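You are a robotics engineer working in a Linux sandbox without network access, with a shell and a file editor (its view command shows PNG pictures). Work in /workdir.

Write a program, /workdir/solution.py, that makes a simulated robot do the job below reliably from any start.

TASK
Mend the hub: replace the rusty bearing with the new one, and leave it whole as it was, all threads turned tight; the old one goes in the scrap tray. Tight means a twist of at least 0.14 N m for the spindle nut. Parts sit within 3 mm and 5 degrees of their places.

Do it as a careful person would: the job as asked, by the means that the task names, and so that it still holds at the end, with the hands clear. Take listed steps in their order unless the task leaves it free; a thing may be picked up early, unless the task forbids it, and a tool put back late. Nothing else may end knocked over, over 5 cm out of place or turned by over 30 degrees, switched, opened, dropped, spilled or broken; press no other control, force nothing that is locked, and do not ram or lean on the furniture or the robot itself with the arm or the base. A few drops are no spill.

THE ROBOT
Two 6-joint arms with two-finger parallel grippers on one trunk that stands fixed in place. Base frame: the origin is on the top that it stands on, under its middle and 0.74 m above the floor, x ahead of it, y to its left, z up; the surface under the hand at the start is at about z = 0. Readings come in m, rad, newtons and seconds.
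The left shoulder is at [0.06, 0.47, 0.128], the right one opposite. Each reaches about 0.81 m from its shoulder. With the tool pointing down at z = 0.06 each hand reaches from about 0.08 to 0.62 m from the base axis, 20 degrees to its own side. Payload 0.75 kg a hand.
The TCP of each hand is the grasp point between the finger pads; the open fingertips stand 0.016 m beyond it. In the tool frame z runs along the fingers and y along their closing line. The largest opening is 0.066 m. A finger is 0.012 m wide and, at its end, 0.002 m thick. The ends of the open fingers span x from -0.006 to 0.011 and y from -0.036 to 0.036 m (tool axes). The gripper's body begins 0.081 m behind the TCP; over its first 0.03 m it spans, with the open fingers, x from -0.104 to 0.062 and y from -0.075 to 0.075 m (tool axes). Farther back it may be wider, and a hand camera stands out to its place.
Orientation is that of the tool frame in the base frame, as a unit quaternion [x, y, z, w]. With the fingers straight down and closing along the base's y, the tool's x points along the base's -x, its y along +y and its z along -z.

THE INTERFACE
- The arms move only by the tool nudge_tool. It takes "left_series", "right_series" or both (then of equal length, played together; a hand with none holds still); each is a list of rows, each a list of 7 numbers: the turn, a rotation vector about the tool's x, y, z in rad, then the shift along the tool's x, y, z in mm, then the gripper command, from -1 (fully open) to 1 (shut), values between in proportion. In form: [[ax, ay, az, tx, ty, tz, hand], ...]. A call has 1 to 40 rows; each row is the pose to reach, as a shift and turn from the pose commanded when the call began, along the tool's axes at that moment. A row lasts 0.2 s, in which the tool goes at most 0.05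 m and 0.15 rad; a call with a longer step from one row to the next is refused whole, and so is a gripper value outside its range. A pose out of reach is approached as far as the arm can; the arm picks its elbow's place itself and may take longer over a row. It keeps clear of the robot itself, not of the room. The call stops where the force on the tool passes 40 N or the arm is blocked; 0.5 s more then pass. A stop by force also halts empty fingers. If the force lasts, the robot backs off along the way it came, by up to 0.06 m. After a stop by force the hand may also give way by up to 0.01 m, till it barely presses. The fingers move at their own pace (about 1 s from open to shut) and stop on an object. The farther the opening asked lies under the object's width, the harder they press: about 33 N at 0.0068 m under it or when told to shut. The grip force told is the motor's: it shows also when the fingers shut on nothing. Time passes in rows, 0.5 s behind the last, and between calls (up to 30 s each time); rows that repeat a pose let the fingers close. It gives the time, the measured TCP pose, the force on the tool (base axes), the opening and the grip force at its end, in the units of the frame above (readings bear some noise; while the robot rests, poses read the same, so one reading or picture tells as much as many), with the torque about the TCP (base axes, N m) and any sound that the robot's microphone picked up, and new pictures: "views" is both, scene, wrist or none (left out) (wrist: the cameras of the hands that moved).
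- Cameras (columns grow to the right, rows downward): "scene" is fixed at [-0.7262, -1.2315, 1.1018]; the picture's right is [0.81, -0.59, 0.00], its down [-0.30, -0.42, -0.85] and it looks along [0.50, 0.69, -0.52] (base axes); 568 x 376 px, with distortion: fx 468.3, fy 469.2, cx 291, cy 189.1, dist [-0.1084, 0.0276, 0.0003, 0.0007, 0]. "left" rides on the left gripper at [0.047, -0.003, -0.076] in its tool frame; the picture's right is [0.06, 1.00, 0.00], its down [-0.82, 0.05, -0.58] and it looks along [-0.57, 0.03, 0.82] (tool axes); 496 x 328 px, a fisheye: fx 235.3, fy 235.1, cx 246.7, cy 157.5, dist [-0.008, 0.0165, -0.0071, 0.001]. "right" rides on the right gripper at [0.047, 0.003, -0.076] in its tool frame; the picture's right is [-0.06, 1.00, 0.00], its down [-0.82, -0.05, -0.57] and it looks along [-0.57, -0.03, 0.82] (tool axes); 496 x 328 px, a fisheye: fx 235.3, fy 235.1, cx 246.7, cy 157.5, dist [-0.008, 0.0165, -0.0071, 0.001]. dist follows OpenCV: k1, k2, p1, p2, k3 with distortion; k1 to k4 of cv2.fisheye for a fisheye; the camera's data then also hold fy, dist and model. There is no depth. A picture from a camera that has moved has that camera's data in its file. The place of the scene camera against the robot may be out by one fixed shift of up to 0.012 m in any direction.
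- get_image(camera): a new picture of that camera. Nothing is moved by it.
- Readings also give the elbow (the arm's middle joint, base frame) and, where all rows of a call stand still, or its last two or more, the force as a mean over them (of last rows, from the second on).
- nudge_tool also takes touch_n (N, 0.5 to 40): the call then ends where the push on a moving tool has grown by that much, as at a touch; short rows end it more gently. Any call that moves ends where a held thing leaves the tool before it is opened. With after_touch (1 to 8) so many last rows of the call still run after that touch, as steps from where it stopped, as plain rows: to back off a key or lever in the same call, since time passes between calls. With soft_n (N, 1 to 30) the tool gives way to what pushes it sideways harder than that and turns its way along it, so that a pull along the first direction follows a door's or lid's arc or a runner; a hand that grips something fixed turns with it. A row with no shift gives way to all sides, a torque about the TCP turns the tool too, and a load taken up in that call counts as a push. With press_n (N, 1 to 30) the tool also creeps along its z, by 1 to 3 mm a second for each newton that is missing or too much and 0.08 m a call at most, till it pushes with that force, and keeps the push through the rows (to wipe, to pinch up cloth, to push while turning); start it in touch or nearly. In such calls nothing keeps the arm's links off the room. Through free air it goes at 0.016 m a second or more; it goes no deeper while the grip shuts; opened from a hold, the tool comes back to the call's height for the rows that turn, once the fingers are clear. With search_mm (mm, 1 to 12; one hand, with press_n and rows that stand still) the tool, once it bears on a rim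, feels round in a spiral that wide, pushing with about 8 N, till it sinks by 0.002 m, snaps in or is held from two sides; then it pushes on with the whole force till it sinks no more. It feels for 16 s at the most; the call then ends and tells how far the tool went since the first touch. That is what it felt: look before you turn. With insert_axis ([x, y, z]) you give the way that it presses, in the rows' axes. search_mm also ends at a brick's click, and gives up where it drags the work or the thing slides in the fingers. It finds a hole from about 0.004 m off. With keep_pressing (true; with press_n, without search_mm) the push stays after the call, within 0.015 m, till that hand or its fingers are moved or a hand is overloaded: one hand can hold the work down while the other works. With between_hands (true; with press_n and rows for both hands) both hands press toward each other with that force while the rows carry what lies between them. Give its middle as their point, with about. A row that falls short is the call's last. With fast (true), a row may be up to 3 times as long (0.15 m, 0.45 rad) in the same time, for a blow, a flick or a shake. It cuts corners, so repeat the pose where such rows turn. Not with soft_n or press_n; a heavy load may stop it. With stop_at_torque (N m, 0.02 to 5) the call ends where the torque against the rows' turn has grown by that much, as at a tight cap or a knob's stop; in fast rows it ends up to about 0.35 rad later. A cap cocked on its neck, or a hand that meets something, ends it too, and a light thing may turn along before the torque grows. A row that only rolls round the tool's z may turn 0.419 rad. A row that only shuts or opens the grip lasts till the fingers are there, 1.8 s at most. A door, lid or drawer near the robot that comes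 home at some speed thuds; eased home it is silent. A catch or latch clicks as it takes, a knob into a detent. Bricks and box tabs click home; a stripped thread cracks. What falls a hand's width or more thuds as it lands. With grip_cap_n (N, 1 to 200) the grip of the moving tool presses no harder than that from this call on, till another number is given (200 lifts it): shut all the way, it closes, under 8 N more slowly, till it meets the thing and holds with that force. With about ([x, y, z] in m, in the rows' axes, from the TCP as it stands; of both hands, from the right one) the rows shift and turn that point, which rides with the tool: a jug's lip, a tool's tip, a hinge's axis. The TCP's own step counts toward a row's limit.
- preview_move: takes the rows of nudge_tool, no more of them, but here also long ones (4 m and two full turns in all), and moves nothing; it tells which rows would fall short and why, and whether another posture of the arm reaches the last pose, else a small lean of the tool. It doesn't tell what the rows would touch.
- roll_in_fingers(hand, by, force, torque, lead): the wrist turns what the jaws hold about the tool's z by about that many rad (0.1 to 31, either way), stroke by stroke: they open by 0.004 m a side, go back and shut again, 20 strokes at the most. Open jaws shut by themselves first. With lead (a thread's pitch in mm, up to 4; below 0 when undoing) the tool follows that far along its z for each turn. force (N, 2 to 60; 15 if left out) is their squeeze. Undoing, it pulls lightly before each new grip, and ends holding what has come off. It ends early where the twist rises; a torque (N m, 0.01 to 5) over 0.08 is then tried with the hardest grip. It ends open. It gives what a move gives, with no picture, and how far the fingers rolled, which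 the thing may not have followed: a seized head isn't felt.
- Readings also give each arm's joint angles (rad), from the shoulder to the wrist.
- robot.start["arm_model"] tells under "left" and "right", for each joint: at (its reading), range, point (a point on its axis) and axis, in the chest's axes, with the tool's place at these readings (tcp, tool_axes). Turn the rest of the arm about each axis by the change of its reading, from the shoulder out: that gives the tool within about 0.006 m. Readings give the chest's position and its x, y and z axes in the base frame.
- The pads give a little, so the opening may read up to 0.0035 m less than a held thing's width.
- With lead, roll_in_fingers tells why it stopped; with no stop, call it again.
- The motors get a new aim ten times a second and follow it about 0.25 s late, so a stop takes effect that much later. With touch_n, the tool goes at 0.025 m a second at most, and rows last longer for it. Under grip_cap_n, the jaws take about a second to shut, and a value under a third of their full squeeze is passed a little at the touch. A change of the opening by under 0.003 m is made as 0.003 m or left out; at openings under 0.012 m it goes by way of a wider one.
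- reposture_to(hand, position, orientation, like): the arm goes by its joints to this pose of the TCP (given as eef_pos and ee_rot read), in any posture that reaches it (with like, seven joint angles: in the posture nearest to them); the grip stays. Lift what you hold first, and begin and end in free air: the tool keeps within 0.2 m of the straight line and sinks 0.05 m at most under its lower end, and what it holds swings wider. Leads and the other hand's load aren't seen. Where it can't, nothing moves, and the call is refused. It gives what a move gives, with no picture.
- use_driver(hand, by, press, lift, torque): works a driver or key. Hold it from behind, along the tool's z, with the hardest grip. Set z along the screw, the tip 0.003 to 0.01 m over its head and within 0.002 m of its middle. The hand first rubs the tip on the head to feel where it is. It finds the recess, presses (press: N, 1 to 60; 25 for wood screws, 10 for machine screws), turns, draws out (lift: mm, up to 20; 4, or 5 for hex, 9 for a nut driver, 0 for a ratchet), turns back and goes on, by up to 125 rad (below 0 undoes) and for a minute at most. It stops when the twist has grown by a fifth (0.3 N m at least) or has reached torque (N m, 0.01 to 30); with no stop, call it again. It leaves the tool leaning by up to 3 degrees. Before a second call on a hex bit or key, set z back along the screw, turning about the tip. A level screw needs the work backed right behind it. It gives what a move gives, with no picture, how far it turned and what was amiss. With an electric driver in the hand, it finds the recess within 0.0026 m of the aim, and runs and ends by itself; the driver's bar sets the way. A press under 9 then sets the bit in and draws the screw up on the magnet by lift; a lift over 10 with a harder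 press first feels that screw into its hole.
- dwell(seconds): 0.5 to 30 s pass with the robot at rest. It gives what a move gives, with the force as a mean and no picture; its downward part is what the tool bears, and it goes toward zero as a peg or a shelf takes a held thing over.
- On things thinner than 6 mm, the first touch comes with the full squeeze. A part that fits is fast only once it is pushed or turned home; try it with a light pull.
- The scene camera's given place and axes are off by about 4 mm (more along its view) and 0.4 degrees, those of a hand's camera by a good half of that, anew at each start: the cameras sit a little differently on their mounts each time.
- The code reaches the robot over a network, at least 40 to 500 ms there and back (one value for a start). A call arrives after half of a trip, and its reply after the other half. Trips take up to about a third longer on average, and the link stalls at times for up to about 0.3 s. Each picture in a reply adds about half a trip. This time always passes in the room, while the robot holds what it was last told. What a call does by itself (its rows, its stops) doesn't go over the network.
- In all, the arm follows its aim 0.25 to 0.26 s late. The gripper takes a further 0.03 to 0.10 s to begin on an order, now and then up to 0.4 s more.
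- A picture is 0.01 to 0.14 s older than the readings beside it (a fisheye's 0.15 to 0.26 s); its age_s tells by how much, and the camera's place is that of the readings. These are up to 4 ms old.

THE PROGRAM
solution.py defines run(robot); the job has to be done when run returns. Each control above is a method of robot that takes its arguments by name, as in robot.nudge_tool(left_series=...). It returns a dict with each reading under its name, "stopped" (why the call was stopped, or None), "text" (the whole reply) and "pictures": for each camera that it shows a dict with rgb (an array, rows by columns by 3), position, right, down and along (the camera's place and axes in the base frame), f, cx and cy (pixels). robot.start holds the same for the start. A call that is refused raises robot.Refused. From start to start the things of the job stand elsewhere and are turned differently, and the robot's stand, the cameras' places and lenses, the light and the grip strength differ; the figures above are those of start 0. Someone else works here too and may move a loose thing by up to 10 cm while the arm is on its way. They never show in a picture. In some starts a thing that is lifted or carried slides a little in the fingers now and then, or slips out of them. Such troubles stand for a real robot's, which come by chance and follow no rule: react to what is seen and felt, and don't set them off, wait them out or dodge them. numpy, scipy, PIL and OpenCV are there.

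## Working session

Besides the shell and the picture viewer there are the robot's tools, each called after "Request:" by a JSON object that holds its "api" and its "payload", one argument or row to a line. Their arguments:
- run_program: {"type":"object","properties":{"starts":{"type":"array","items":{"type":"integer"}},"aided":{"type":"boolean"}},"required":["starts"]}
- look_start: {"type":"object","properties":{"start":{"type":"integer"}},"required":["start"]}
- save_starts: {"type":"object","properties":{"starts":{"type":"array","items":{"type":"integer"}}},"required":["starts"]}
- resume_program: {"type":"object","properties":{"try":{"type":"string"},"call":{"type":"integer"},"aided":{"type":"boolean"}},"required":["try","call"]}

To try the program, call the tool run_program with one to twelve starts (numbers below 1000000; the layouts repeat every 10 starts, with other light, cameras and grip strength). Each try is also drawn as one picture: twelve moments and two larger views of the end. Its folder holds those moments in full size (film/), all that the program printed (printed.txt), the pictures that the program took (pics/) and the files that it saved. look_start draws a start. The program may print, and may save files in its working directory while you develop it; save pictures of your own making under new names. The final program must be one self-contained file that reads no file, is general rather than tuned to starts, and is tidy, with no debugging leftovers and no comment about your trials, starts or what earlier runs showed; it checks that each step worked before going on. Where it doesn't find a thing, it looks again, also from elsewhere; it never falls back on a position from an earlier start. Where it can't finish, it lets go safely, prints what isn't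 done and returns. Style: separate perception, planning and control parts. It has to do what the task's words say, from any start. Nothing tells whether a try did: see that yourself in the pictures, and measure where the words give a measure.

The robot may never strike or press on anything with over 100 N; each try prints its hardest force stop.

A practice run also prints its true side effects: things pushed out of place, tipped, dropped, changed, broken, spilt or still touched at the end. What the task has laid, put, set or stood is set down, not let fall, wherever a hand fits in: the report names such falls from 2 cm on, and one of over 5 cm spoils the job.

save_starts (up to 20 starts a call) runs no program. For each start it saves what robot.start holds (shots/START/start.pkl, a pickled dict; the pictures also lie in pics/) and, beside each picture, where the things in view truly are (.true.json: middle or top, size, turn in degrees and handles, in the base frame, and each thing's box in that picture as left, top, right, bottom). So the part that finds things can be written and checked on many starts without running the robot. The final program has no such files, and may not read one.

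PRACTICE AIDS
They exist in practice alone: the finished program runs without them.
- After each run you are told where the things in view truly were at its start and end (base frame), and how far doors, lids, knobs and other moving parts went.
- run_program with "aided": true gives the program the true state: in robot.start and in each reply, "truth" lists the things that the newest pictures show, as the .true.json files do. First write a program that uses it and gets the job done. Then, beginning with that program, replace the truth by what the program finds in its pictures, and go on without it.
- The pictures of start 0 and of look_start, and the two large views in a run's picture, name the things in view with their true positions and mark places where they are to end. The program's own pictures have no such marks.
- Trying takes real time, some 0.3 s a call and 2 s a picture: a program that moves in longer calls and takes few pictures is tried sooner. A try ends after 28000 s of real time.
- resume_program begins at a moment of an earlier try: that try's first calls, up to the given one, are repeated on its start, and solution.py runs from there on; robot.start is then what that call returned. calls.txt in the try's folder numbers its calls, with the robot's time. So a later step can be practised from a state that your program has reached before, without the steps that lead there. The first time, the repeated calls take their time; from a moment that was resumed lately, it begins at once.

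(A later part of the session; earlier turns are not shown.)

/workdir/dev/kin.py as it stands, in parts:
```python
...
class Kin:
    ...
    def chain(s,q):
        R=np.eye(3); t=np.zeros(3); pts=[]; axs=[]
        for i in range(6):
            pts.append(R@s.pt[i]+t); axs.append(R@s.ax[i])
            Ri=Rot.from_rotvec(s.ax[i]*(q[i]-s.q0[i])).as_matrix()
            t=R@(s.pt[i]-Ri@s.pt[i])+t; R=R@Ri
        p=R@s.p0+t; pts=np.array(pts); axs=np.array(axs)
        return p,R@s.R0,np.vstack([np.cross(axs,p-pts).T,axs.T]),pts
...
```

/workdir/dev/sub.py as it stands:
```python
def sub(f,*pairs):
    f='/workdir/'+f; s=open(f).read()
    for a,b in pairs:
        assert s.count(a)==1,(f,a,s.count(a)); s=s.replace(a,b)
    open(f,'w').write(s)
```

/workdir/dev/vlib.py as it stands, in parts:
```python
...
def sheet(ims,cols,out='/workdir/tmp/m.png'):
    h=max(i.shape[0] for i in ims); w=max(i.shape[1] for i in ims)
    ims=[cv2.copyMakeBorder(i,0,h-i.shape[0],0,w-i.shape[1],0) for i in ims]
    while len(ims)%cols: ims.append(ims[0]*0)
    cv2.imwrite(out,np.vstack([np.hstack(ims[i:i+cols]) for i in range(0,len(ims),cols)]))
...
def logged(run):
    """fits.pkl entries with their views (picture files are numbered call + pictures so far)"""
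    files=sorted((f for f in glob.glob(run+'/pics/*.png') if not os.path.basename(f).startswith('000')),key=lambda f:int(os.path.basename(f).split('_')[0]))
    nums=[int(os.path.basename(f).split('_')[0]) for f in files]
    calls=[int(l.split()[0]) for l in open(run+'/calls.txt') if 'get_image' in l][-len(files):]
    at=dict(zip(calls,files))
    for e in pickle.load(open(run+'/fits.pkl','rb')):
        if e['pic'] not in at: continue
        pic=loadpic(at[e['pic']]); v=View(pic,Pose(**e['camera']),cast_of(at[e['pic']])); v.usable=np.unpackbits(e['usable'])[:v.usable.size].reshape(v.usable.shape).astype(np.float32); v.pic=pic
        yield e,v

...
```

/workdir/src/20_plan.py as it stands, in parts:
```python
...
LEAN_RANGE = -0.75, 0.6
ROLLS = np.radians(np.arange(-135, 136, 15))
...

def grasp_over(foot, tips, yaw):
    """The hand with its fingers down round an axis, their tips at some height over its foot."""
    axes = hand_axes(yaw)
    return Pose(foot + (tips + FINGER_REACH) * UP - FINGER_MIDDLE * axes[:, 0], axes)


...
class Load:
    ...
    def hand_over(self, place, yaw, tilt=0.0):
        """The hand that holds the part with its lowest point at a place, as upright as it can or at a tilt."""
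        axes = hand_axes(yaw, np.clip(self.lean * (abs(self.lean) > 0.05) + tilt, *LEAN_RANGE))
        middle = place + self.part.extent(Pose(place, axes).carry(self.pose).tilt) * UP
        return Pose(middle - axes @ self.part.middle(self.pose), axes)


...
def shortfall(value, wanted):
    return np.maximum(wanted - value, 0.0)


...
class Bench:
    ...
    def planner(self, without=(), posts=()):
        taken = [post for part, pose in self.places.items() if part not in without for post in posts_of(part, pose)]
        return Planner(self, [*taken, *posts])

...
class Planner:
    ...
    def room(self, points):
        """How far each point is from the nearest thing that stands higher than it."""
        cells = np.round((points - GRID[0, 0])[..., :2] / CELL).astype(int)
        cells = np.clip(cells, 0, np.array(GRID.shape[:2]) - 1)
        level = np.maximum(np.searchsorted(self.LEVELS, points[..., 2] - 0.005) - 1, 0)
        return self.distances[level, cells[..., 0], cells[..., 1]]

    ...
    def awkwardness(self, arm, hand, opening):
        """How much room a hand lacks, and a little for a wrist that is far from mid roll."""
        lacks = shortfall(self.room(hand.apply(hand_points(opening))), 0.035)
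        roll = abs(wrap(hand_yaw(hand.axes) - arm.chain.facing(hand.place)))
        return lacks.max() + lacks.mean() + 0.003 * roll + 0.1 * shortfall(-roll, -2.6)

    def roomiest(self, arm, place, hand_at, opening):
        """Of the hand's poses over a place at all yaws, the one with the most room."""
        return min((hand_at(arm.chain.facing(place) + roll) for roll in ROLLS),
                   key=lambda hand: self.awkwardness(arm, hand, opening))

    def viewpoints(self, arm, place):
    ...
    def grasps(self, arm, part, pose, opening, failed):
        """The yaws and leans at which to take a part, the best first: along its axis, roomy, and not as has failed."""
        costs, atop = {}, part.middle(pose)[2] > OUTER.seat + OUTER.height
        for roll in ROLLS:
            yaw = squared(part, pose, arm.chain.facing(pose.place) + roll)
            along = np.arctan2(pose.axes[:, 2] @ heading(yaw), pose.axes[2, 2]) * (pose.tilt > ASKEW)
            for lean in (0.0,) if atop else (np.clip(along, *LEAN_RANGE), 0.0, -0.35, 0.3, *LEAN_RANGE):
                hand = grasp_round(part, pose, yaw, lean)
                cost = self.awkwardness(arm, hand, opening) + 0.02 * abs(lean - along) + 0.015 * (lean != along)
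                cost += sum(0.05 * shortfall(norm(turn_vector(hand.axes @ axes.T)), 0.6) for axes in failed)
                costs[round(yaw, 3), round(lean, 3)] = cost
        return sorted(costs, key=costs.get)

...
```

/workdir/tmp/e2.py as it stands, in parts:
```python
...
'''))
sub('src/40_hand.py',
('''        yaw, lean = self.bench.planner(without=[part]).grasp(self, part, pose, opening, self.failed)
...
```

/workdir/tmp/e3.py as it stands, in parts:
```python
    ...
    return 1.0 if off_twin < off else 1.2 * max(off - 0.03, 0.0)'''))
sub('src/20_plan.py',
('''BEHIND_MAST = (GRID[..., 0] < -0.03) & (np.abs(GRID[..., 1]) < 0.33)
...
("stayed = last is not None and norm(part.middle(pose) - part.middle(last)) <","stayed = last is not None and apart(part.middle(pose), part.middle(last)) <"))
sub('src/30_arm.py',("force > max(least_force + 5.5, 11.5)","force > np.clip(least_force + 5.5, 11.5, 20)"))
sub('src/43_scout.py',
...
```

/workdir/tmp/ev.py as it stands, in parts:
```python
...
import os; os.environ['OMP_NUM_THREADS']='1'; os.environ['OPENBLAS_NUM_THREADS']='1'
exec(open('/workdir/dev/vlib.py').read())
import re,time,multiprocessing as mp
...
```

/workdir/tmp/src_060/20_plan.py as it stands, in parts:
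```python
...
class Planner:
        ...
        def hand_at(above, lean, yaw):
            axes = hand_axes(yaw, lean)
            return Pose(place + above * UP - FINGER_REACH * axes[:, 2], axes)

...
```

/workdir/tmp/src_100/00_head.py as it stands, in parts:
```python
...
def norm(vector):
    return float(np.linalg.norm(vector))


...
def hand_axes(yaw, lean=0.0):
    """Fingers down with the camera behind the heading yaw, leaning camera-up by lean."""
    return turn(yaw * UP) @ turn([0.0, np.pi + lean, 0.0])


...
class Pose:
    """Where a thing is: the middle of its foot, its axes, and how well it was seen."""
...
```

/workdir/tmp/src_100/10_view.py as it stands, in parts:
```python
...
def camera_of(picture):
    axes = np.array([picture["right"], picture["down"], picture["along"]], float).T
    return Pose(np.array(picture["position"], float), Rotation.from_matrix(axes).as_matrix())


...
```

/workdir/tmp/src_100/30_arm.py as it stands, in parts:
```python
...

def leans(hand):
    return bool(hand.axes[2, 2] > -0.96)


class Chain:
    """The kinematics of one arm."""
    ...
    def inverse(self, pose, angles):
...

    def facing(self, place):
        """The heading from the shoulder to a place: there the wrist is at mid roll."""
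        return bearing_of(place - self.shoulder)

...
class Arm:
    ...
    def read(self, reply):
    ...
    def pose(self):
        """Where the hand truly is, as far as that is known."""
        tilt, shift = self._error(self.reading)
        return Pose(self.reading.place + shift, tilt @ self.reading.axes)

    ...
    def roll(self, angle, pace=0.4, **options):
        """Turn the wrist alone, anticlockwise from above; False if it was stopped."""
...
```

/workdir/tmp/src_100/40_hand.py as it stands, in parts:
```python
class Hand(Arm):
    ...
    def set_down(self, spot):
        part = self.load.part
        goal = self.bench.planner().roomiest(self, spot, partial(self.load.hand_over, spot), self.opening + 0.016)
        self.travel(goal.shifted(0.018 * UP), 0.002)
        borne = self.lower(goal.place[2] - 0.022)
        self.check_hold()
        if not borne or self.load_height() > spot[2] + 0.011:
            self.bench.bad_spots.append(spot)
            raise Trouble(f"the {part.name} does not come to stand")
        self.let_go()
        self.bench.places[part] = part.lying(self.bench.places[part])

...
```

```bash
cd /workdir && grep -n "roomiest" src/*.py; python3 - <<'EOF'
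import sys; sys.path.insert(0,'dev')
from sub import sub
sub('src/20_plan.py',
('''        """How much room a hand lacks, and a little for a wrist that is far from mid roll."""
''','''        """How much room a hand lacks, and something for a wrist that is nearly straight or far from mid roll."""
'''),
('''        return lacks.max() + lacks.mean() + 0.003 * roll + 0.1 * shortfall(-roll, -2.6)
''','''        straight = shortfall(arm.chain.wrist_bend(hand), 0.35) if leans(hand) else 0.0
        return lacks.max() + lacks.mean() + 0.003 * roll + 0.1 * shortfall(-roll, -2.6) + 0.15 * straight
'''),
('''    def roomiest(self, arm, place, hand_at, opening):
        """Of the hand's poses over a place at all yaws, the one with the most room."""
        return min((hand_at(arm.chain.facing(place) + roll) for roll in ROLLS),
                   key=lambda hand: self.awkwardness(arm, hand, opening))
''','''    def setting_down(self, arm, load, spot, opening):
        """The roomiest way to set a load on a spot. One that is upside down has to be taken anew, leaning back."""
        def cost(yaw):
            hand = load.hand_over(spot, yaw)
            anew = [Pose(hand.place, hand_axes(yaw, LEAN_RANGE[load.lean < 0]))] if abs(load.lean) > 2 else []
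            return sum(self.awkwardness(arm, pose, opening) for pose in (hand, *anew))

        return load.hand_over(spot, min(arm.chain.facing(spot) + ROLLS, key=cost))
'''),
('''                cost = self.awkwardness(arm, hand, opening) + 0.02 * abs(lean - along) + 0.015 * (lean != along)
''','''                cost = self.awkwardness(arm, hand, opening) + 0.015 * (lean != along)
                cost += (0.05 if pose.tilt > 1 else 0.02) * abs(lean - along)
'''),
('''def grasp_over(foot, tips, yaw):''','''def leans(hand):
    return bool(hand.axes[2, 2] > -0.96)


def grasp_over(foot, tips, yaw):'''))
sub('src/30_arm.py',('''def leans(hand):
    return bool(hand.axes[2, 2] > -0.96)


''',''),
('''    def facing(self, place):''','''    def wrist_bend(self, pose):
        return self.inverse(pose, self.zero)[4]

    def facing(self, place):'''))
sub('src/40_hand.py',('''self.bench.planner().roomiest(self, spot, partial(self.load.hand_over, spot), self.opening + 0.016)''','''self.bench.planner().setting_down(self, self.load, spot, self.opening + 0.016)'''))
EOF
python3 dev/build.py resume 100_start118 19
```

```text
src/20_plan.py:259:    def roomiest(self, arm, place, hand_at, opening):
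src/40_hand.py:153:        goal = self.bench.planner().roomiest(self, spot, partial(self.load.hand_over, spot), self.opening + 0.016)
['=== step 19 after call 904 fit the cap\n']
built 2485 lines
undefined [] unused [] [] long []
```

Request:
{"api": "resume_program", "payload": {
  "try": "100_start118",
  "call": 904,
  "aided": true
}}

```text
start 118: the program ran to its end; ended at 1920 s after 176 calls; force stops 0; side effects: none; picture: runs/103_start118/film.png
truly, at the start (base frame, m): new bearing middle [0.133, -0.157, 0.008], turned -139.0 degrees; four-stud hub middle [0.14, 0.05, 0.076], turned -90.0 degrees; red grease cap middle [0.14, 0.05, 0.125], turned -90.0 degrees; scrap tray top [0.139, 0.296, 0.004], turned -63.0 degrees; scrap tray middle [0.139, 0.296, 0.014], turned -63.0 degrees
truly, at the end (base frame, m): four-stud hub middle [0.14, 0.05, 0.076], turned -90.0 degrees; red grease cap middle [0.14, 0.05, 0.125], turned -99.0 degrees; rusty bearing middle [0.143, 0.3, 0.012], turned -76.0 degrees; scrap tray top [0.139, 0.296, 0.004], turned -63.0 degrees; scrap tray middle [0.139, 0.296, 0.014], turned -63.0 degrees; hub leaflet middle [0.398, 0.047, 0.133], turned -101.0 degrees
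912 Mishap: the cap is not where it was.
995 Mishap: the cap is not where it was.
=== finished 1080
```

```bash
cd /workdir && grep " W \|Mishap\|reaches P\|set_down\|fit" runs/103_start118/trace.txt | cut -c1-150 | head -50
```

```text
=== step 19 after call 904 fit the cap
 904      > reaches P([283.4 173.2  27.9] tilt 43.0 yaw 157 s0.00)
 910      ~ fit pic 910 P([284.1 173.6   1.4] tilt 0.1 yaw 0 s0.39) d grease cap d[-14.9  -6.4   0.9] t180 y-1.0
 912      ~ fit pic 912 P([283.7 173.2  -1.9] tilt 0.6 yaw 0 s0.32) d grease cap d[-15.3  -6.8  -2.4] t180 y-1.0
 912 Mishap: the cap is not where it was.
 927     ~ fit_twice pic 927 P([288.  171.4  35.3] tilt 0.6 yaw -180 s0.89) 
 927      > reaches P([283.3 170.6  26.4] tilt 43.0 yaw -173 s0.00)
 928      > reaches P([280.6 172.2  24.2] tilt 34.4 yaw -8 s0.00)
 931      ~ fit pic 931 P([289.4 170.8  35.8] tilt 0.5 yaw -180 s0.93) 
 934      ~ fit pic 934 P([289.7 170.7  35.4] tilt 0.3 yaw -180 s0.82) 
 942       W red grease cap [0.297, 0.182, 0.034] tilt 180 yaw -1.0 was [0.299, 0.18, 0.018] -1.0
 942       ~ fit_held pic 942 P([289.9 171.5  51.1] tilt 0.2 yaw -180 s0.81) 
 942     > set_down [210.0, 180.0, 0.0]
 957      > reaches P([213.5 176.   25. ] tilt 0.0 yaw 101 s0.00)
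 964      W red grease cap [0.222, 0.177, 0.024] tilt 99 yaw 149.0 was [0.297, 0.182, 0.034] -1.0
 964      ~ fit pic 964 P([214.6 188.7  25.8] tilt 80.2 yaw 100 s0.61) 
 966      ~ fit pic 966 P([215.1 189.   26. ] tilt 80.1 yaw 99 s0.63) 
 972       W red grease cap [0.222, 0.179, 0.041] tilt 100 yaw 155.0 was [0.222, 0.177, 0.024] 149.0
 972       ~ fit_held pic 972 P([214.2 191.3  45.4] tilt 79.7 yaw 101 s0.64) 
 972     > set_down [210.0, 180.0, 0.0]
 988      > reaches P([212.8 173.3  26.2] tilt 0.0 yaw 101 s0.00)
 995      W red grease cap [0.211, 0.202, 0.018] tilt 0 yaw -88.0 was [0.222, 0.179, 0.041] 155.0
 995      ~ fit pic 995 P([207.8 212.6  17. ] tilt 80.8 yaw 99 s0.19) d grease cap d[-3.2 10.6 16.5] t0 y-88.0
 995 Mishap: the cap is not where it was.
1010     ~ fit_twice pic 1010 P([207.9 195.9  -0.3] tilt 0.4 yaw -0 s0.67) d grease cap d[-3.1 -6.1 -0.8] t0 y-88.0
1010      > reaches P([209.1 193.7  26.7] tilt 0.0 yaw 118 s0.00)
1016      ~ fit pic 1016 P([207.2 196.3   0.1] tilt 0.4 yaw 0 s0.62) d grease cap d[-3.8 -5.7 -0.4] t0 y-88.0
1018      ~ fit pic 1018 P([206.8 196.4   0.8] tilt 0.1 yaw 0 s0.59) d grease cap d[-4.2 -5.6  0.3] t0 y-88.0
1022       W red grease cap [0.211, 0.202, 0.035] tilt 0 yaw -88.0 was [0.211, 0.202, 0.018] -88.0
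1022       ~ fit_held pic 1022 P([206.4 197.8  17.5] tilt 0.4 yaw -0 s0.71) d grease cap d[-4.6 -4.2 -0. ] t0 y-88.0
1027      W red grease cap [0.14, 0.048, 0.149] tilt 0 yaw -107.0 was [0.211, 0.202, 0.035] -88.0
1027      ~ fit_held pic 1027 P([133.7  42.7 131.6] tilt 0.2 yaw -19 s0.65) d grease cap d[-6.3 -5.3  0.1] t0 y-107.0
1052     W red grease cap [0.14, 0.05, 0.125] tilt 0 yaw -107.0 was [0.14, 0.048, 0.149] -107.0
1052     ~ fit pic 1052 P([133.3  44.8 107.9] tilt 0.1 yaw 0 s0.64) uter bearing d[-6.7 -5.2 17.9] t0 y-143.0 | indle washer d[-6.7 -5.2  1.4] t0 y-77
1057   ~ fit pic 1057 P([140.4 295.    2.4] tilt 0.7 yaw 14 s0.81) usty bearing d[-2.6 -5.  -1.6] t0 y-76.0
1063     ~ fit_hub pic 1063 P([134.   44.   39.6] tilt 0.6 yaw 34 s0.55) our-stud hub d[-6.  -6.  -0.4] t0 y-98.0
1065     ~ fit_hub pic 1065 P([133.3  44.   40.2] tilt 0.1 yaw 33 s0.57) our-stud hub d[-6.7 -6.   0.2] t0 y-98.0
1074     W four-stud hub [0.14, 0.05, 0.076] tilt 0 yaw -90.0 was [0.14, 0.05, 0.076] -98.0
1074     ~ fit_hub pic 1074 P([133.8  44.1  39.9] tilt 0.1 yaw 42 s0.56) our-stud hub d[-6.2 -5.9 -0.1] t0 y-90.0
1076     ~ fit_hub pic 1076 P([133.4  44.2  40. ] tilt 0.1 yaw 41 s0.57) our-stud hub d[-6.6 -5.8  0. ] t0 y-90.0
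```

```bash
cd /workdir && cp -r src tmp/src_103 && python3 dev/build.py final && tail -5 solution.py && sed -n 1,40p solution.py
```

```text
built 2310 lines
undefined [] unused [] [] long []
            job.attempt(step, part)
        except Trouble:
            print("Not done:", "; ".join(words for words, _, _ in steps[index:]))
            break
    job.stop()
"""Replace the rusty inner bearing of a trailer hub with two arms.

The file has four parts: geometry, perception, planning and control; the job
at the end strings them together. Lengths are in metres, angles in radians.
"""
from contextlib import suppress
from dataclasses import dataclass, field, replace
from functools import cached_property, partial
from itertools import chain, product

import cv2
import numpy as np
from scipy.spatial.transform import Rotation

UP = np.array([0.0, 0.0, 1.0])


# ---------------------------------------------------------------- geometry

def turn(vector):
    """The matrix of a rotation vector."""
    return cv2.Rodrigues(np.array(vector, float))[0]


def turn_vector(matrix):
    """The rotation vector of a matrix."""
    return Rotation.from_matrix(matrix).as_rotvec()


def turn_between(a, b):
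    """The shortest rotation that takes unit vector a to unit vector b."""
    axis = np.cross(a, b)
    return turn(axis * np.arctan2(norm(axis), a @ b) / max(norm(axis), 1e-12))


def norm(vector):
    return float(np.linalg.norm(vector))


def unit(vector):
```

Request:
{"api": "run_program", "payload": {
  "starts": [128,129,130,131,132,133,134,135,136,137,138,139]
}}

```text
start 128: the program ran to its end; ended at 1671 s after 893 calls; force stops 0; side effects: none; picture: runs/104_start128/film.png
truly, at the start (base frame, m): new bearing middle [0.133, -0.157, 0.008], turned -139.0 degrees; four-stud hub middle [0.14, 0.05, 0.076], turned -90.0 degrees; red grease cap middle [0.14, 0.05, 0.125], turned -90.0 degrees; scrap tray top [0.139, 0.296, 0.004], turned -63.0 degrees; scrap tray middle [0.139, 0.296, 0.014], turned -63.0 degrees; hub leaflet middle [0.398, 0.047, 0.133], turned -101.0 degrees
truly, at the end (base frame, m): four-stud hub middle [0.14, 0.051, 0.076], turned -91.0 degrees; red grease cap middle [0.14, 0.051, 0.125], turned -97.0 degrees; rusty bearing middle [0.144, 0.3, 0.012], turned -78.0 degrees; scrap tray top [0.139, 0.296, 0.004], turned -63.0 degrees; scrap tray middle [0.139, 0.296, 0.014], turned -63.0 degrees; hub leaflet middle [0.398, 0.047, 0.133], turned -101.0 degrees
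Mishap: a stud of the hub is not in the fingers.
Mishap: the spacer is not where it was.

start 129: the program ran to its end; ended at 1343 s after 721 calls; force stops 0; side effects: none; picture: runs/104_start129/film.png
truly, at the start (base frame, m): new bearing middle [0.158, -0.238, 0.008], turned -88.0 degrees; four-stud hub middle [0.14, 0.05, 0.076], turned -90.0 degrees; red grease cap middle [0.14, 0.05, 0.125], turned -90.0 degrees; scrap tray top [0.193, 0.287, 0.004], turned -74.0 degrees; hub leaflet middle [0.393, 0.109, 0.133], turned -90.0 degrees; scrap tray middle [0.193, 0.287, 0.014], turned -74.0 degrees
truly, at the end (base frame, m): four-stud hub middle [0.141, 0.05, 0.076], turned -91.0 degrees; red grease cap middle [0.141, 0.05, 0.125], turned -86.0 degrees; rusty bearing middle [0.191, 0.293, 0.012], turned -80.0 degrees; scrap tray top [0.193, 0.287, 0.004], turned -74.0 degrees; scrap tray middle [0.193, 0.287, 0.014], turned -74.0 degrees; hub leaflet middle [0.393, 0.109, 0.133], turned -90.0 degrees

start 130: the program ran to its end; ended at 1427 s after 781 calls; force stops 0; side effects: none; picture: runs/104_start130/film.png
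truly, at the start (base frame, m): new bearing middle [0.151, -0.19, 0.008], turned 143.0 degrees; four-stud hub middle [0.14, 0.05, 0.076], turned -90.0 degrees; red grease cap middle [0.14, 0.05, 0.125], turned -90.0 degrees; scrap tray top [0.054, 0.26, 0.004], turned -103.0 degrees; hub leaflet middle [0.447, 0.123, 0.133], turned -99.0 degrees; scrap tray middle [0.054, 0.26, 0.014], turned -103.0 degrees
truly, at the end (base frame, m): four-stud hub middle [0.14, 0.05, 0.076], turned -88.0 degrees; red grease cap middle [0.14, 0.05, 0.125], turned -95.0 degrees; rusty bearing middle [0.059, 0.254, 0.012], turned -106.0 degrees; scrap tray top [0.06, 0.259, 0.004], turned -103.0 degrees; scrap tray middle [0.06, 0.259, 0.014], turned -103.0 degrees; hub leaflet middle [0.447, 0.123, 0.133], turned -99.0 degrees

start 131: the program ran to its end; ended at 1375 s after 781 calls; force stops 0; side effects: none; picture: runs/104_start131/film.png
truly, at the start (base frame, m): new bearing middle [0.027, -0.176, 0.008], turned -72.0 degrees; four-stud hub middle [0.14, -0.05, 0.076], turned -90.0 degrees; red grease cap middle [0.14, -0.05, 0.125], turned -90.0 degrees; scrap tray top [0.164, 0.168, 0.004], turned -91.0 degrees; hub leaflet middle [0.416, 0.058, 0.133], turned -98.0 degrees
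truly, at the end (base frame, m): four-stud hub middle [0.141, -0.051, 0.076], turned -87.0 degrees; red grease cap middle [0.141, -0.051, 0.125], turned -97.0 degrees; rusty bearing middle [0.168, 0.17, 0.012], turned -93.0 degrees; scrap tray top [0.164, 0.168, 0.004], turned -91.0 degrees; scrap tray middle [0.164, 0.168, 0.014], turned -91.0 degrees; hub leaflet middle [0.416, 0.058, 0.133], turned -98.0 degrees

start 132: the program ran to its end; ended at 1488 s after 814 calls; force stops 0; side effects: none; picture: runs/104_start132/film.png
truly, at the start (base frame, m): new bearing middle [0.181, 0.196, 0.008], turned 2.0 degrees; four-stud hub middle [0.16, 0.05, 0.076], turned 90.0 degrees; red grease cap middle [0.16, 0.05, 0.125], turned 90.0 degrees; scrap tray top [0.132, -0.114, 0.004], turned 97.0 degrees; scrap tray middle [0.132, -0.114, 0.014], turned 97.0 degrees
truly, at the end (base frame, m): four-stud hub middle [0.159, 0.05, 0.076], turned 90.0 degrees; red grease cap middle [0.159, 0.05, 0.125], turned 98.0 degrees; rusty bearing middle [0.122, -0.117, 0.012], turned 103.0 degrees; scrap tray top [0.129, -0.115, 0.004], turned 95.0 degrees; scrap tray middle [0.129, -0.115, 0.014], turned 95.0 degrees
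Mishap: the outer bearing is not in its place.

start 133: the program ran to its end; ended at 1386 s after 727 calls; force stops 0; side effects: none; picture: runs/104_start133/film.png
truly, at the start (base frame, m): new bearing middle [0.212, 0.185, 0.008], turned 31.0 degrees; four-stud hub middle [0.16, 0.05, 0.076], turned 90.0 degrees; red grease cap middle [0.16, 0.05, 0.125], turned 90.0 degrees; scrap tray top [0.024, -0.187, 0.004], turned 101.0 degrees; scrap tray middle [0.024, -0.187, 0.014], turned 101.0 degrees
truly, at the end (base frame, m): four-stud hub middle [0.161, 0.05, 0.076], turned 89.0 degrees; red grease cap middle [0.161, 0.05, 0.125], turned 106.0 degrees; rusty bearing middle [0.026, -0.192, 0.012], turned 106.0 degrees; scrap tray top [0.024, -0.186, 0.004], turned 101.0 degrees; scrap tray middle [0.024, -0.186, 0.014], turned 101.0 degrees

start 134: the program ran to its end; ended at 1637 s after 891 calls; force stops 0; side effects: none; picture: runs/104_start134/film.png
truly, at the start (base frame, m): new bearing middle [0.132, -0.12, 0.008], turned 32.0 degrees; four-stud hub middle [0.14, 0.05, 0.076], turned -90.0 degrees; red grease cap middle [0.14, 0.05, 0.125], turned -90.0 degrees; hub leaflet middle [0.388, 0.146, 0.133], turned -81.0 degrees; scrap tray middle [0.085, 0.246, 0.014], turned -79.0 degrees
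truly, at the end (base frame, m): four-stud hub middle [0.141, 0.05, 0.076], turned -89.0 degrees; red grease cap middle [0.141, 0.05, 0.125], turned -104.0 degrees; rusty bearing middle [0.084, 0.246, 0.012], turned -80.0 degrees; scrap tray middle [0.086, 0.247, 0.014], turned -79.0 degrees; hub leaflet middle [0.388, 0.146, 0.133], turned -81.0 degrees
Mishap: a stud of the hub is not in the fingers.
Mishap: a stud of the hub is not in the fingers.

start 135: the program ran to its end; ended at 1548 s after 835 calls; force stops 0; side effects: none; picture: runs/104_start135/film.png
truly, at the start (base frame, m): new bearing middle [0.183, -0.159, 0.008], turned 12.0 degrees; four-stud hub middle [0.14, 0.05, 0.076], turned -90.0 degrees; red grease cap middle [0.14, 0.05, 0.125], turned -90.0 degrees; scrap tray top [0.086, 0.222, 0.004], turned -100.0 degrees; hub leaflet middle [0.417, 0.171, 0.133], turned -105.0 degrees; scrap tray middle [0.086, 0.222, 0.014], turned -100.0 degrees
truly, at the end (base frame, m): four-stud hub middle [0.141, 0.051, 0.076], turned -92.0 degrees; red grease cap middle [0.141, 0.051, 0.125], turned -89.0 degrees; rusty bearing middle [0.083, 0.226, 0.012], turned -128.0 degrees; scrap tray top [0.086, 0.222, 0.004], turned -100.0 degrees; scrap tray middle [0.086, 0.222, 0.014], turned -100.0 degrees; hub leaflet middle [0.417, 0.171, 0.133], turned -105.0 degrees
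Mishap: the new bearing is not where it was.

start 136: the program ran to its end; ended at 1494 s after 747 calls; force stops 0; side effects: none; picture: runs/104_start136/film.png
truly, at the start (base frame, m): new bearing middle [0.143, -0.106, 0.008], turned 159.0 degrees; four-stud hub middle [0.14, 0.05, 0.076], turned -90.0 degrees; red grease cap middle [0.14, 0.05, 0.125], turned -90.0 degrees; scrap tray top [0.069, 0.278, 0.004], turned -91.0 degrees; scrap tray middle [0.069, 0.278, 0.014], turned -91.0 degrees; hub leaflet middle [0.432, 0.073, 0.133], turned -101.0 degrees
truly, at the end (base frame, m): four-stud hub middle [0.141, 0.051, 0.076], turned -90.0 degrees; red grease cap middle [0.141, 0.051, 0.125], turned -65.0 degrees; rusty bearing middle [0.07, 0.284, 0.012], turned -99.0 degrees; scrap tray top [0.069, 0.278, 0.004], turned -91.0 degrees; scrap tray middle [0.069, 0.278, 0.014], turned -91.0 degrees; hub leaflet middle [0.432, 0.073, 0.133], turned -101.0 degrees

start 137: the program ran to its end; ended at 1351 s after 770 calls; force stops 0; side effects: none; picture: runs/104_start137/film.png
truly, at the start (base frame, m): new bearing middle [0.247, -0.062, 0.008], turned 151.0 degrees; four-stud hub middle [0.14, 0.05, 0.076], turned -90.0 degrees; red grease cap middle [0.14, 0.05, 0.125], turned -90.0 degrees; scrap tray top [0.178, 0.32, 0.004], turned -70.0 degrees; scrap tray middle [0.178, 0.32, 0.014], turned -70.0 degrees; hub leaflet middle [0.427, 0.148, 0.133], turned -85.0 degrees
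truly, at the end (base frame, m): four-stud hub middle [0.141, 0.051, 0.076], turned -90.0 degrees; red grease cap middle [0.141, 0.051, 0.125], turned -81.0 degrees; rusty bearing middle [0.179, 0.325, 0.012], turned -94.0 degrees; scrap tray top [0.178, 0.319, 0.004], turned -70.0 degrees; scrap tray middle [0.178, 0.319, 0.014], turned -70.0 degrees; hub leaflet middle [0.427, 0.148, 0.133], turned -85.0 degrees

start 138: the program ran to its end; ended at 1580 s after 788 calls; force stops 0; side effects: none; picture: runs/104_start138/film.png
truly, at the start (base frame, m): new bearing middle [0.133, -0.157, 0.008], turned -139.0 degrees; four-stud hub middle [0.14, 0.05, 0.076], turned -90.0 degrees; red grease cap middle [0.14, 0.05, 0.125], turned -90.0 degrees; scrap tray top [0.139, 0.296, 0.004], turned -63.0 degrees; hub leaflet middle [0.398, 0.047, 0.133], turned -101.0 degrees; scrap tray middle [0.139, 0.296, 0.014], turned -63.0 degrees
truly, at the end (base frame, m): four-stud hub middle [0.141, 0.051, 0.076], turned -90.0 degrees; red grease cap middle [0.141, 0.051, 0.125], turned -69.0 degrees; rusty bearing middle [0.142, 0.301, 0.012], turned -91.0 degrees; scrap tray top [0.139, 0.296, 0.004], turned -63.0 degrees; scrap tray middle [0.139, 0.296, 0.014], turned -63.0 degrees; hub leaflet middle [0.398, 0.047, 0.133], turned -101.0 degrees

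start 139: the program ran to its end; ended at 1673 s after 934 calls; force stops 1, the hardest at 50 N; side effects: none; picture: runs/104_start139/film.png
truly, at the start (base frame, m): new bearing middle [0.158, -0.238, 0.008], turned -88.0 degrees; four-stud hub middle [0.14, 0.05, 0.076], turned -90.0 degrees; red grease cap middle [0.14, 0.05, 0.125], turned -90.0 degrees; scrap tray top [0.193, 0.287, 0.004], turned -74.0 degrees; hub leaflet middle [0.393, 0.109, 0.133], turned -90.0 degrees; scrap tray middle [0.193, 0.287, 0.014], turned -74.0 degrees
truly, at the end (base frame, m): four-stud hub middle [0.141, 0.051, 0.076], turned -90.0 degrees; red grease cap middle [0.141, 0.051, 0.125], turned 158.0 degrees; rusty bearing middle [0.19, 0.292, 0.012], turned -72.0 degrees; scrap tray top [0.193, 0.287, 0.004], turned -74.0 degrees; scrap tray middle [0.193, 0.287, 0.014], turned -74.0 degrees; hub leaflet middle [0.393, 0.109, 0.133], turned -90.0 degrees
Mishap: the left arm was stopped on its way: stopped in row 12 (left hand): the held thing left the tool; the commanded pose is now the measured one.
Mishap: the rusty bearing is not where it was.
Mishap: the rusty bearing does not come up.
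Mishap: the spacer is not where it was.
Mishap: the outer bearing is not in its place.
```

```bash
cd /workdir && cp solution.py tmp/final_104.py && ls runs/104_start139 && cat runs/104_start139/printed.txt | cut -c1-200
```

```text
calls.txt
film
film.png
pics
printed.txt
solution.py
Mishap: the left arm was stopped on its way: stopped in row 12 (left hand): the held thing left the tool; the commanded pose is now the measured one.
Mishap: the rusty bearing is not where it was.
Mishap: the rusty bearing does not come up.
Mishap: the spacer is not where it was.
Mishap: the outer bearing is not in its place.
```

View /workdir/runs/104_start139/film.png

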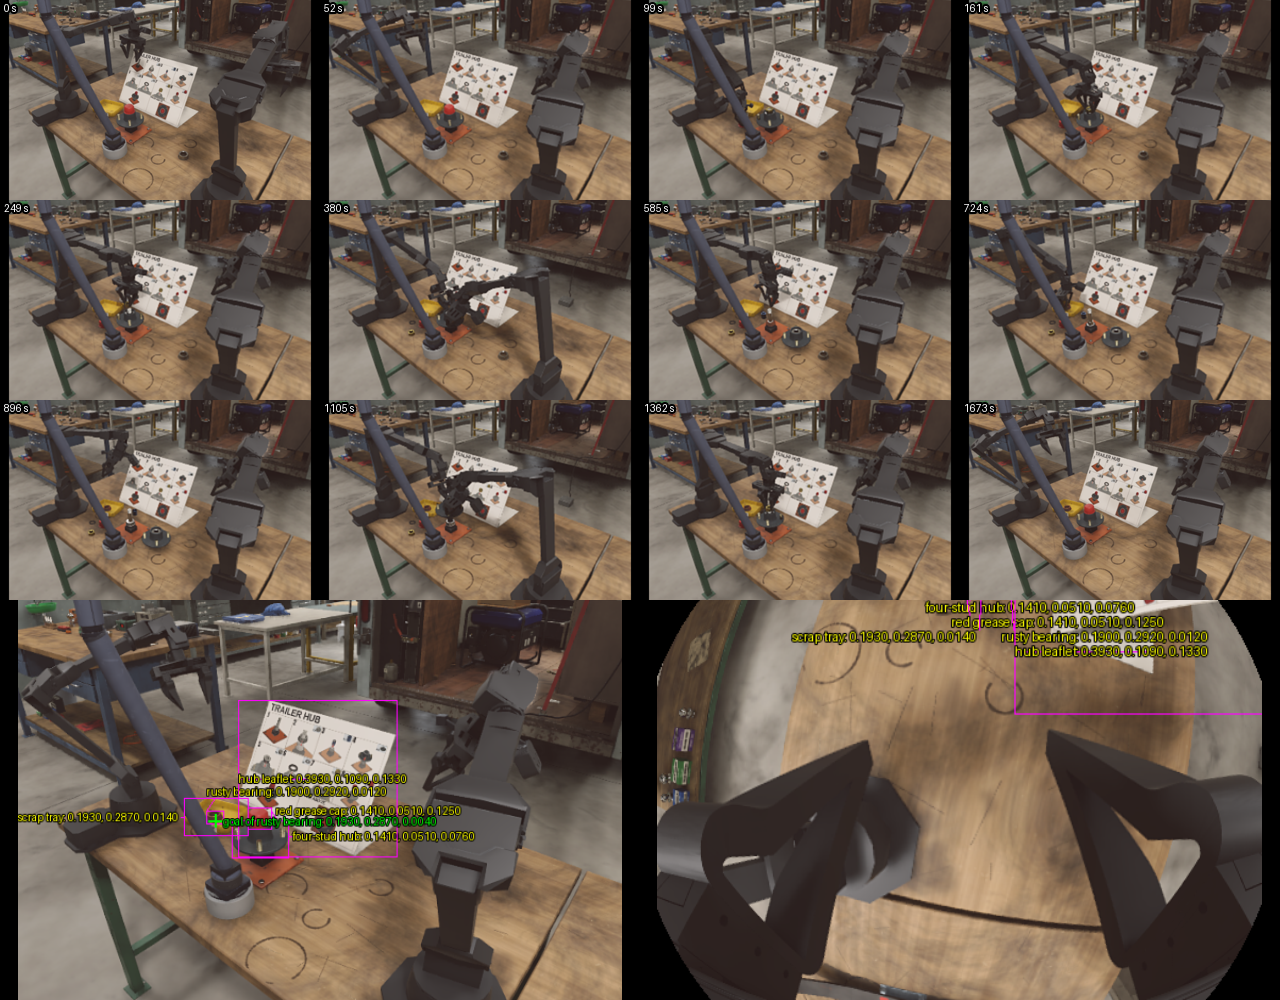

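```bash
cd /workdir
cat > tmp/stack.py <<'EOF'
"""stack.py RUNS... : the program's own checks of spacer, washer and nut"""
import sys,glob,json,os,cv2,numpy as np
exec(open('/workdir/dev/vlib.py').read())
ims=[]
for run in sys.argv[1:]:
    files=sorted((f for f in glob.glob(run+'/pics/*.png') if not os.path.basename(f).startswith('000') and 'scene' not in f),key=lambda f:int(os.path.basename(f).split('_')[0]))
    calls=[int(l.split()[0]) for l in open(run+'/calls.txt') if 'get_image' in l][-len(files):]
    cams=[json.load(open(f[:-4]+'.json')) for f in files]; pos=np.array([c['position'] for c in cams])
    gaps=np.diff(calls); big=[i+1 for i in range(len(gaps)) if gaps[i]>70]
    nut=big[-1]; here=pos[nut]
    side=lambda f:'left' in os.path.basename(f)
    near=[i for i in range(nut-1) if side(files[i])==side(files[nut]) and np.linalg.norm(pos[i]-here)<0.008]
    washer=[i for i in near if i<nut-3][-1]
    sp=[i for i in range(nut) if side(files[i])==side(files[nut]) and 0.028<np.linalg.norm((pos[i]-here)[:2])<0.042 and -0.022<pos[i][2]-here[2]<-0.010]
    for i,name,(cx,cy) in ((sp[-1] if sp else washer,'spacer',(247,125)),(washer,'washer',(247,170)),(nut,'nut',(247,170))):
        im=cv2.imread(files[i]); im=(255*(im/255.)**0.7).astype(np.uint8)[cy-70:cy+70,cx-70:cx+70]; im=cv2.resize(im,None,fx=1.5,fy=1.5,interpolation=cv2.INTER_CUBIC)
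        cv2.putText(im,run[-3:]+' '+name,(3,14),0,.45,(0,255,255)); ims.append(im)
sheet(ims,6)
EOF
python3 tmp/stack.py runs/104_start*
```

```text
(no output)
```

View /workdir/tmp/m.png

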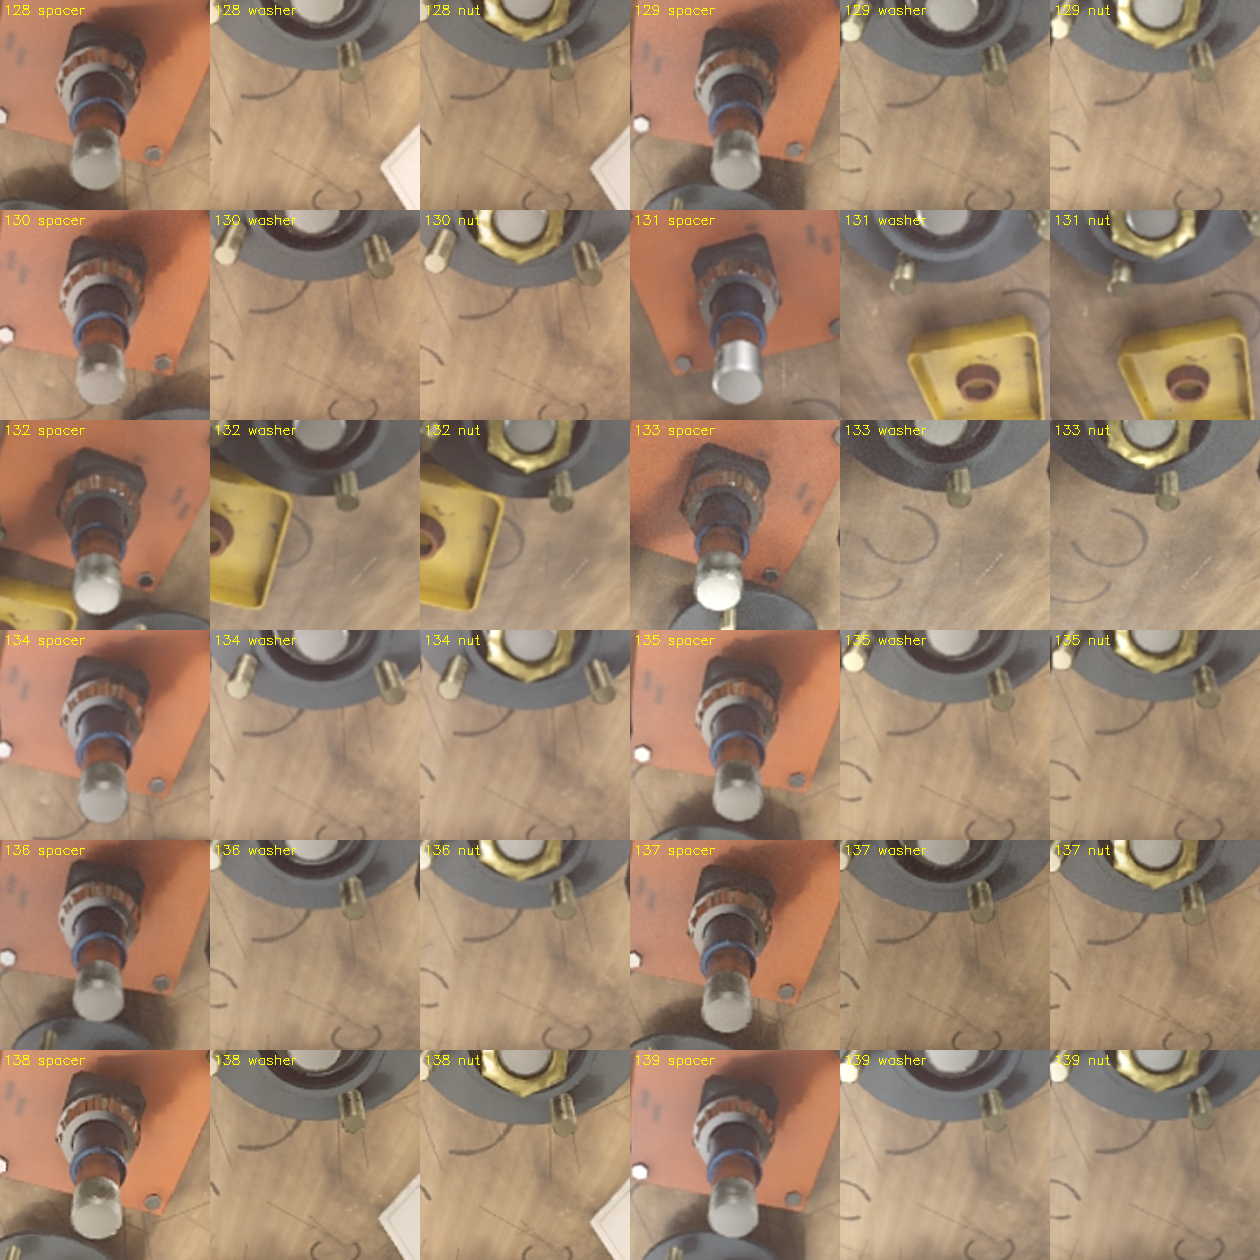

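```bash
cd /workdir && sed -i "s/(247,170)/(247,76)/g" tmp/stack.py && python3 tmp/stack.py runs/104_start*
```

```text
(no output)
```

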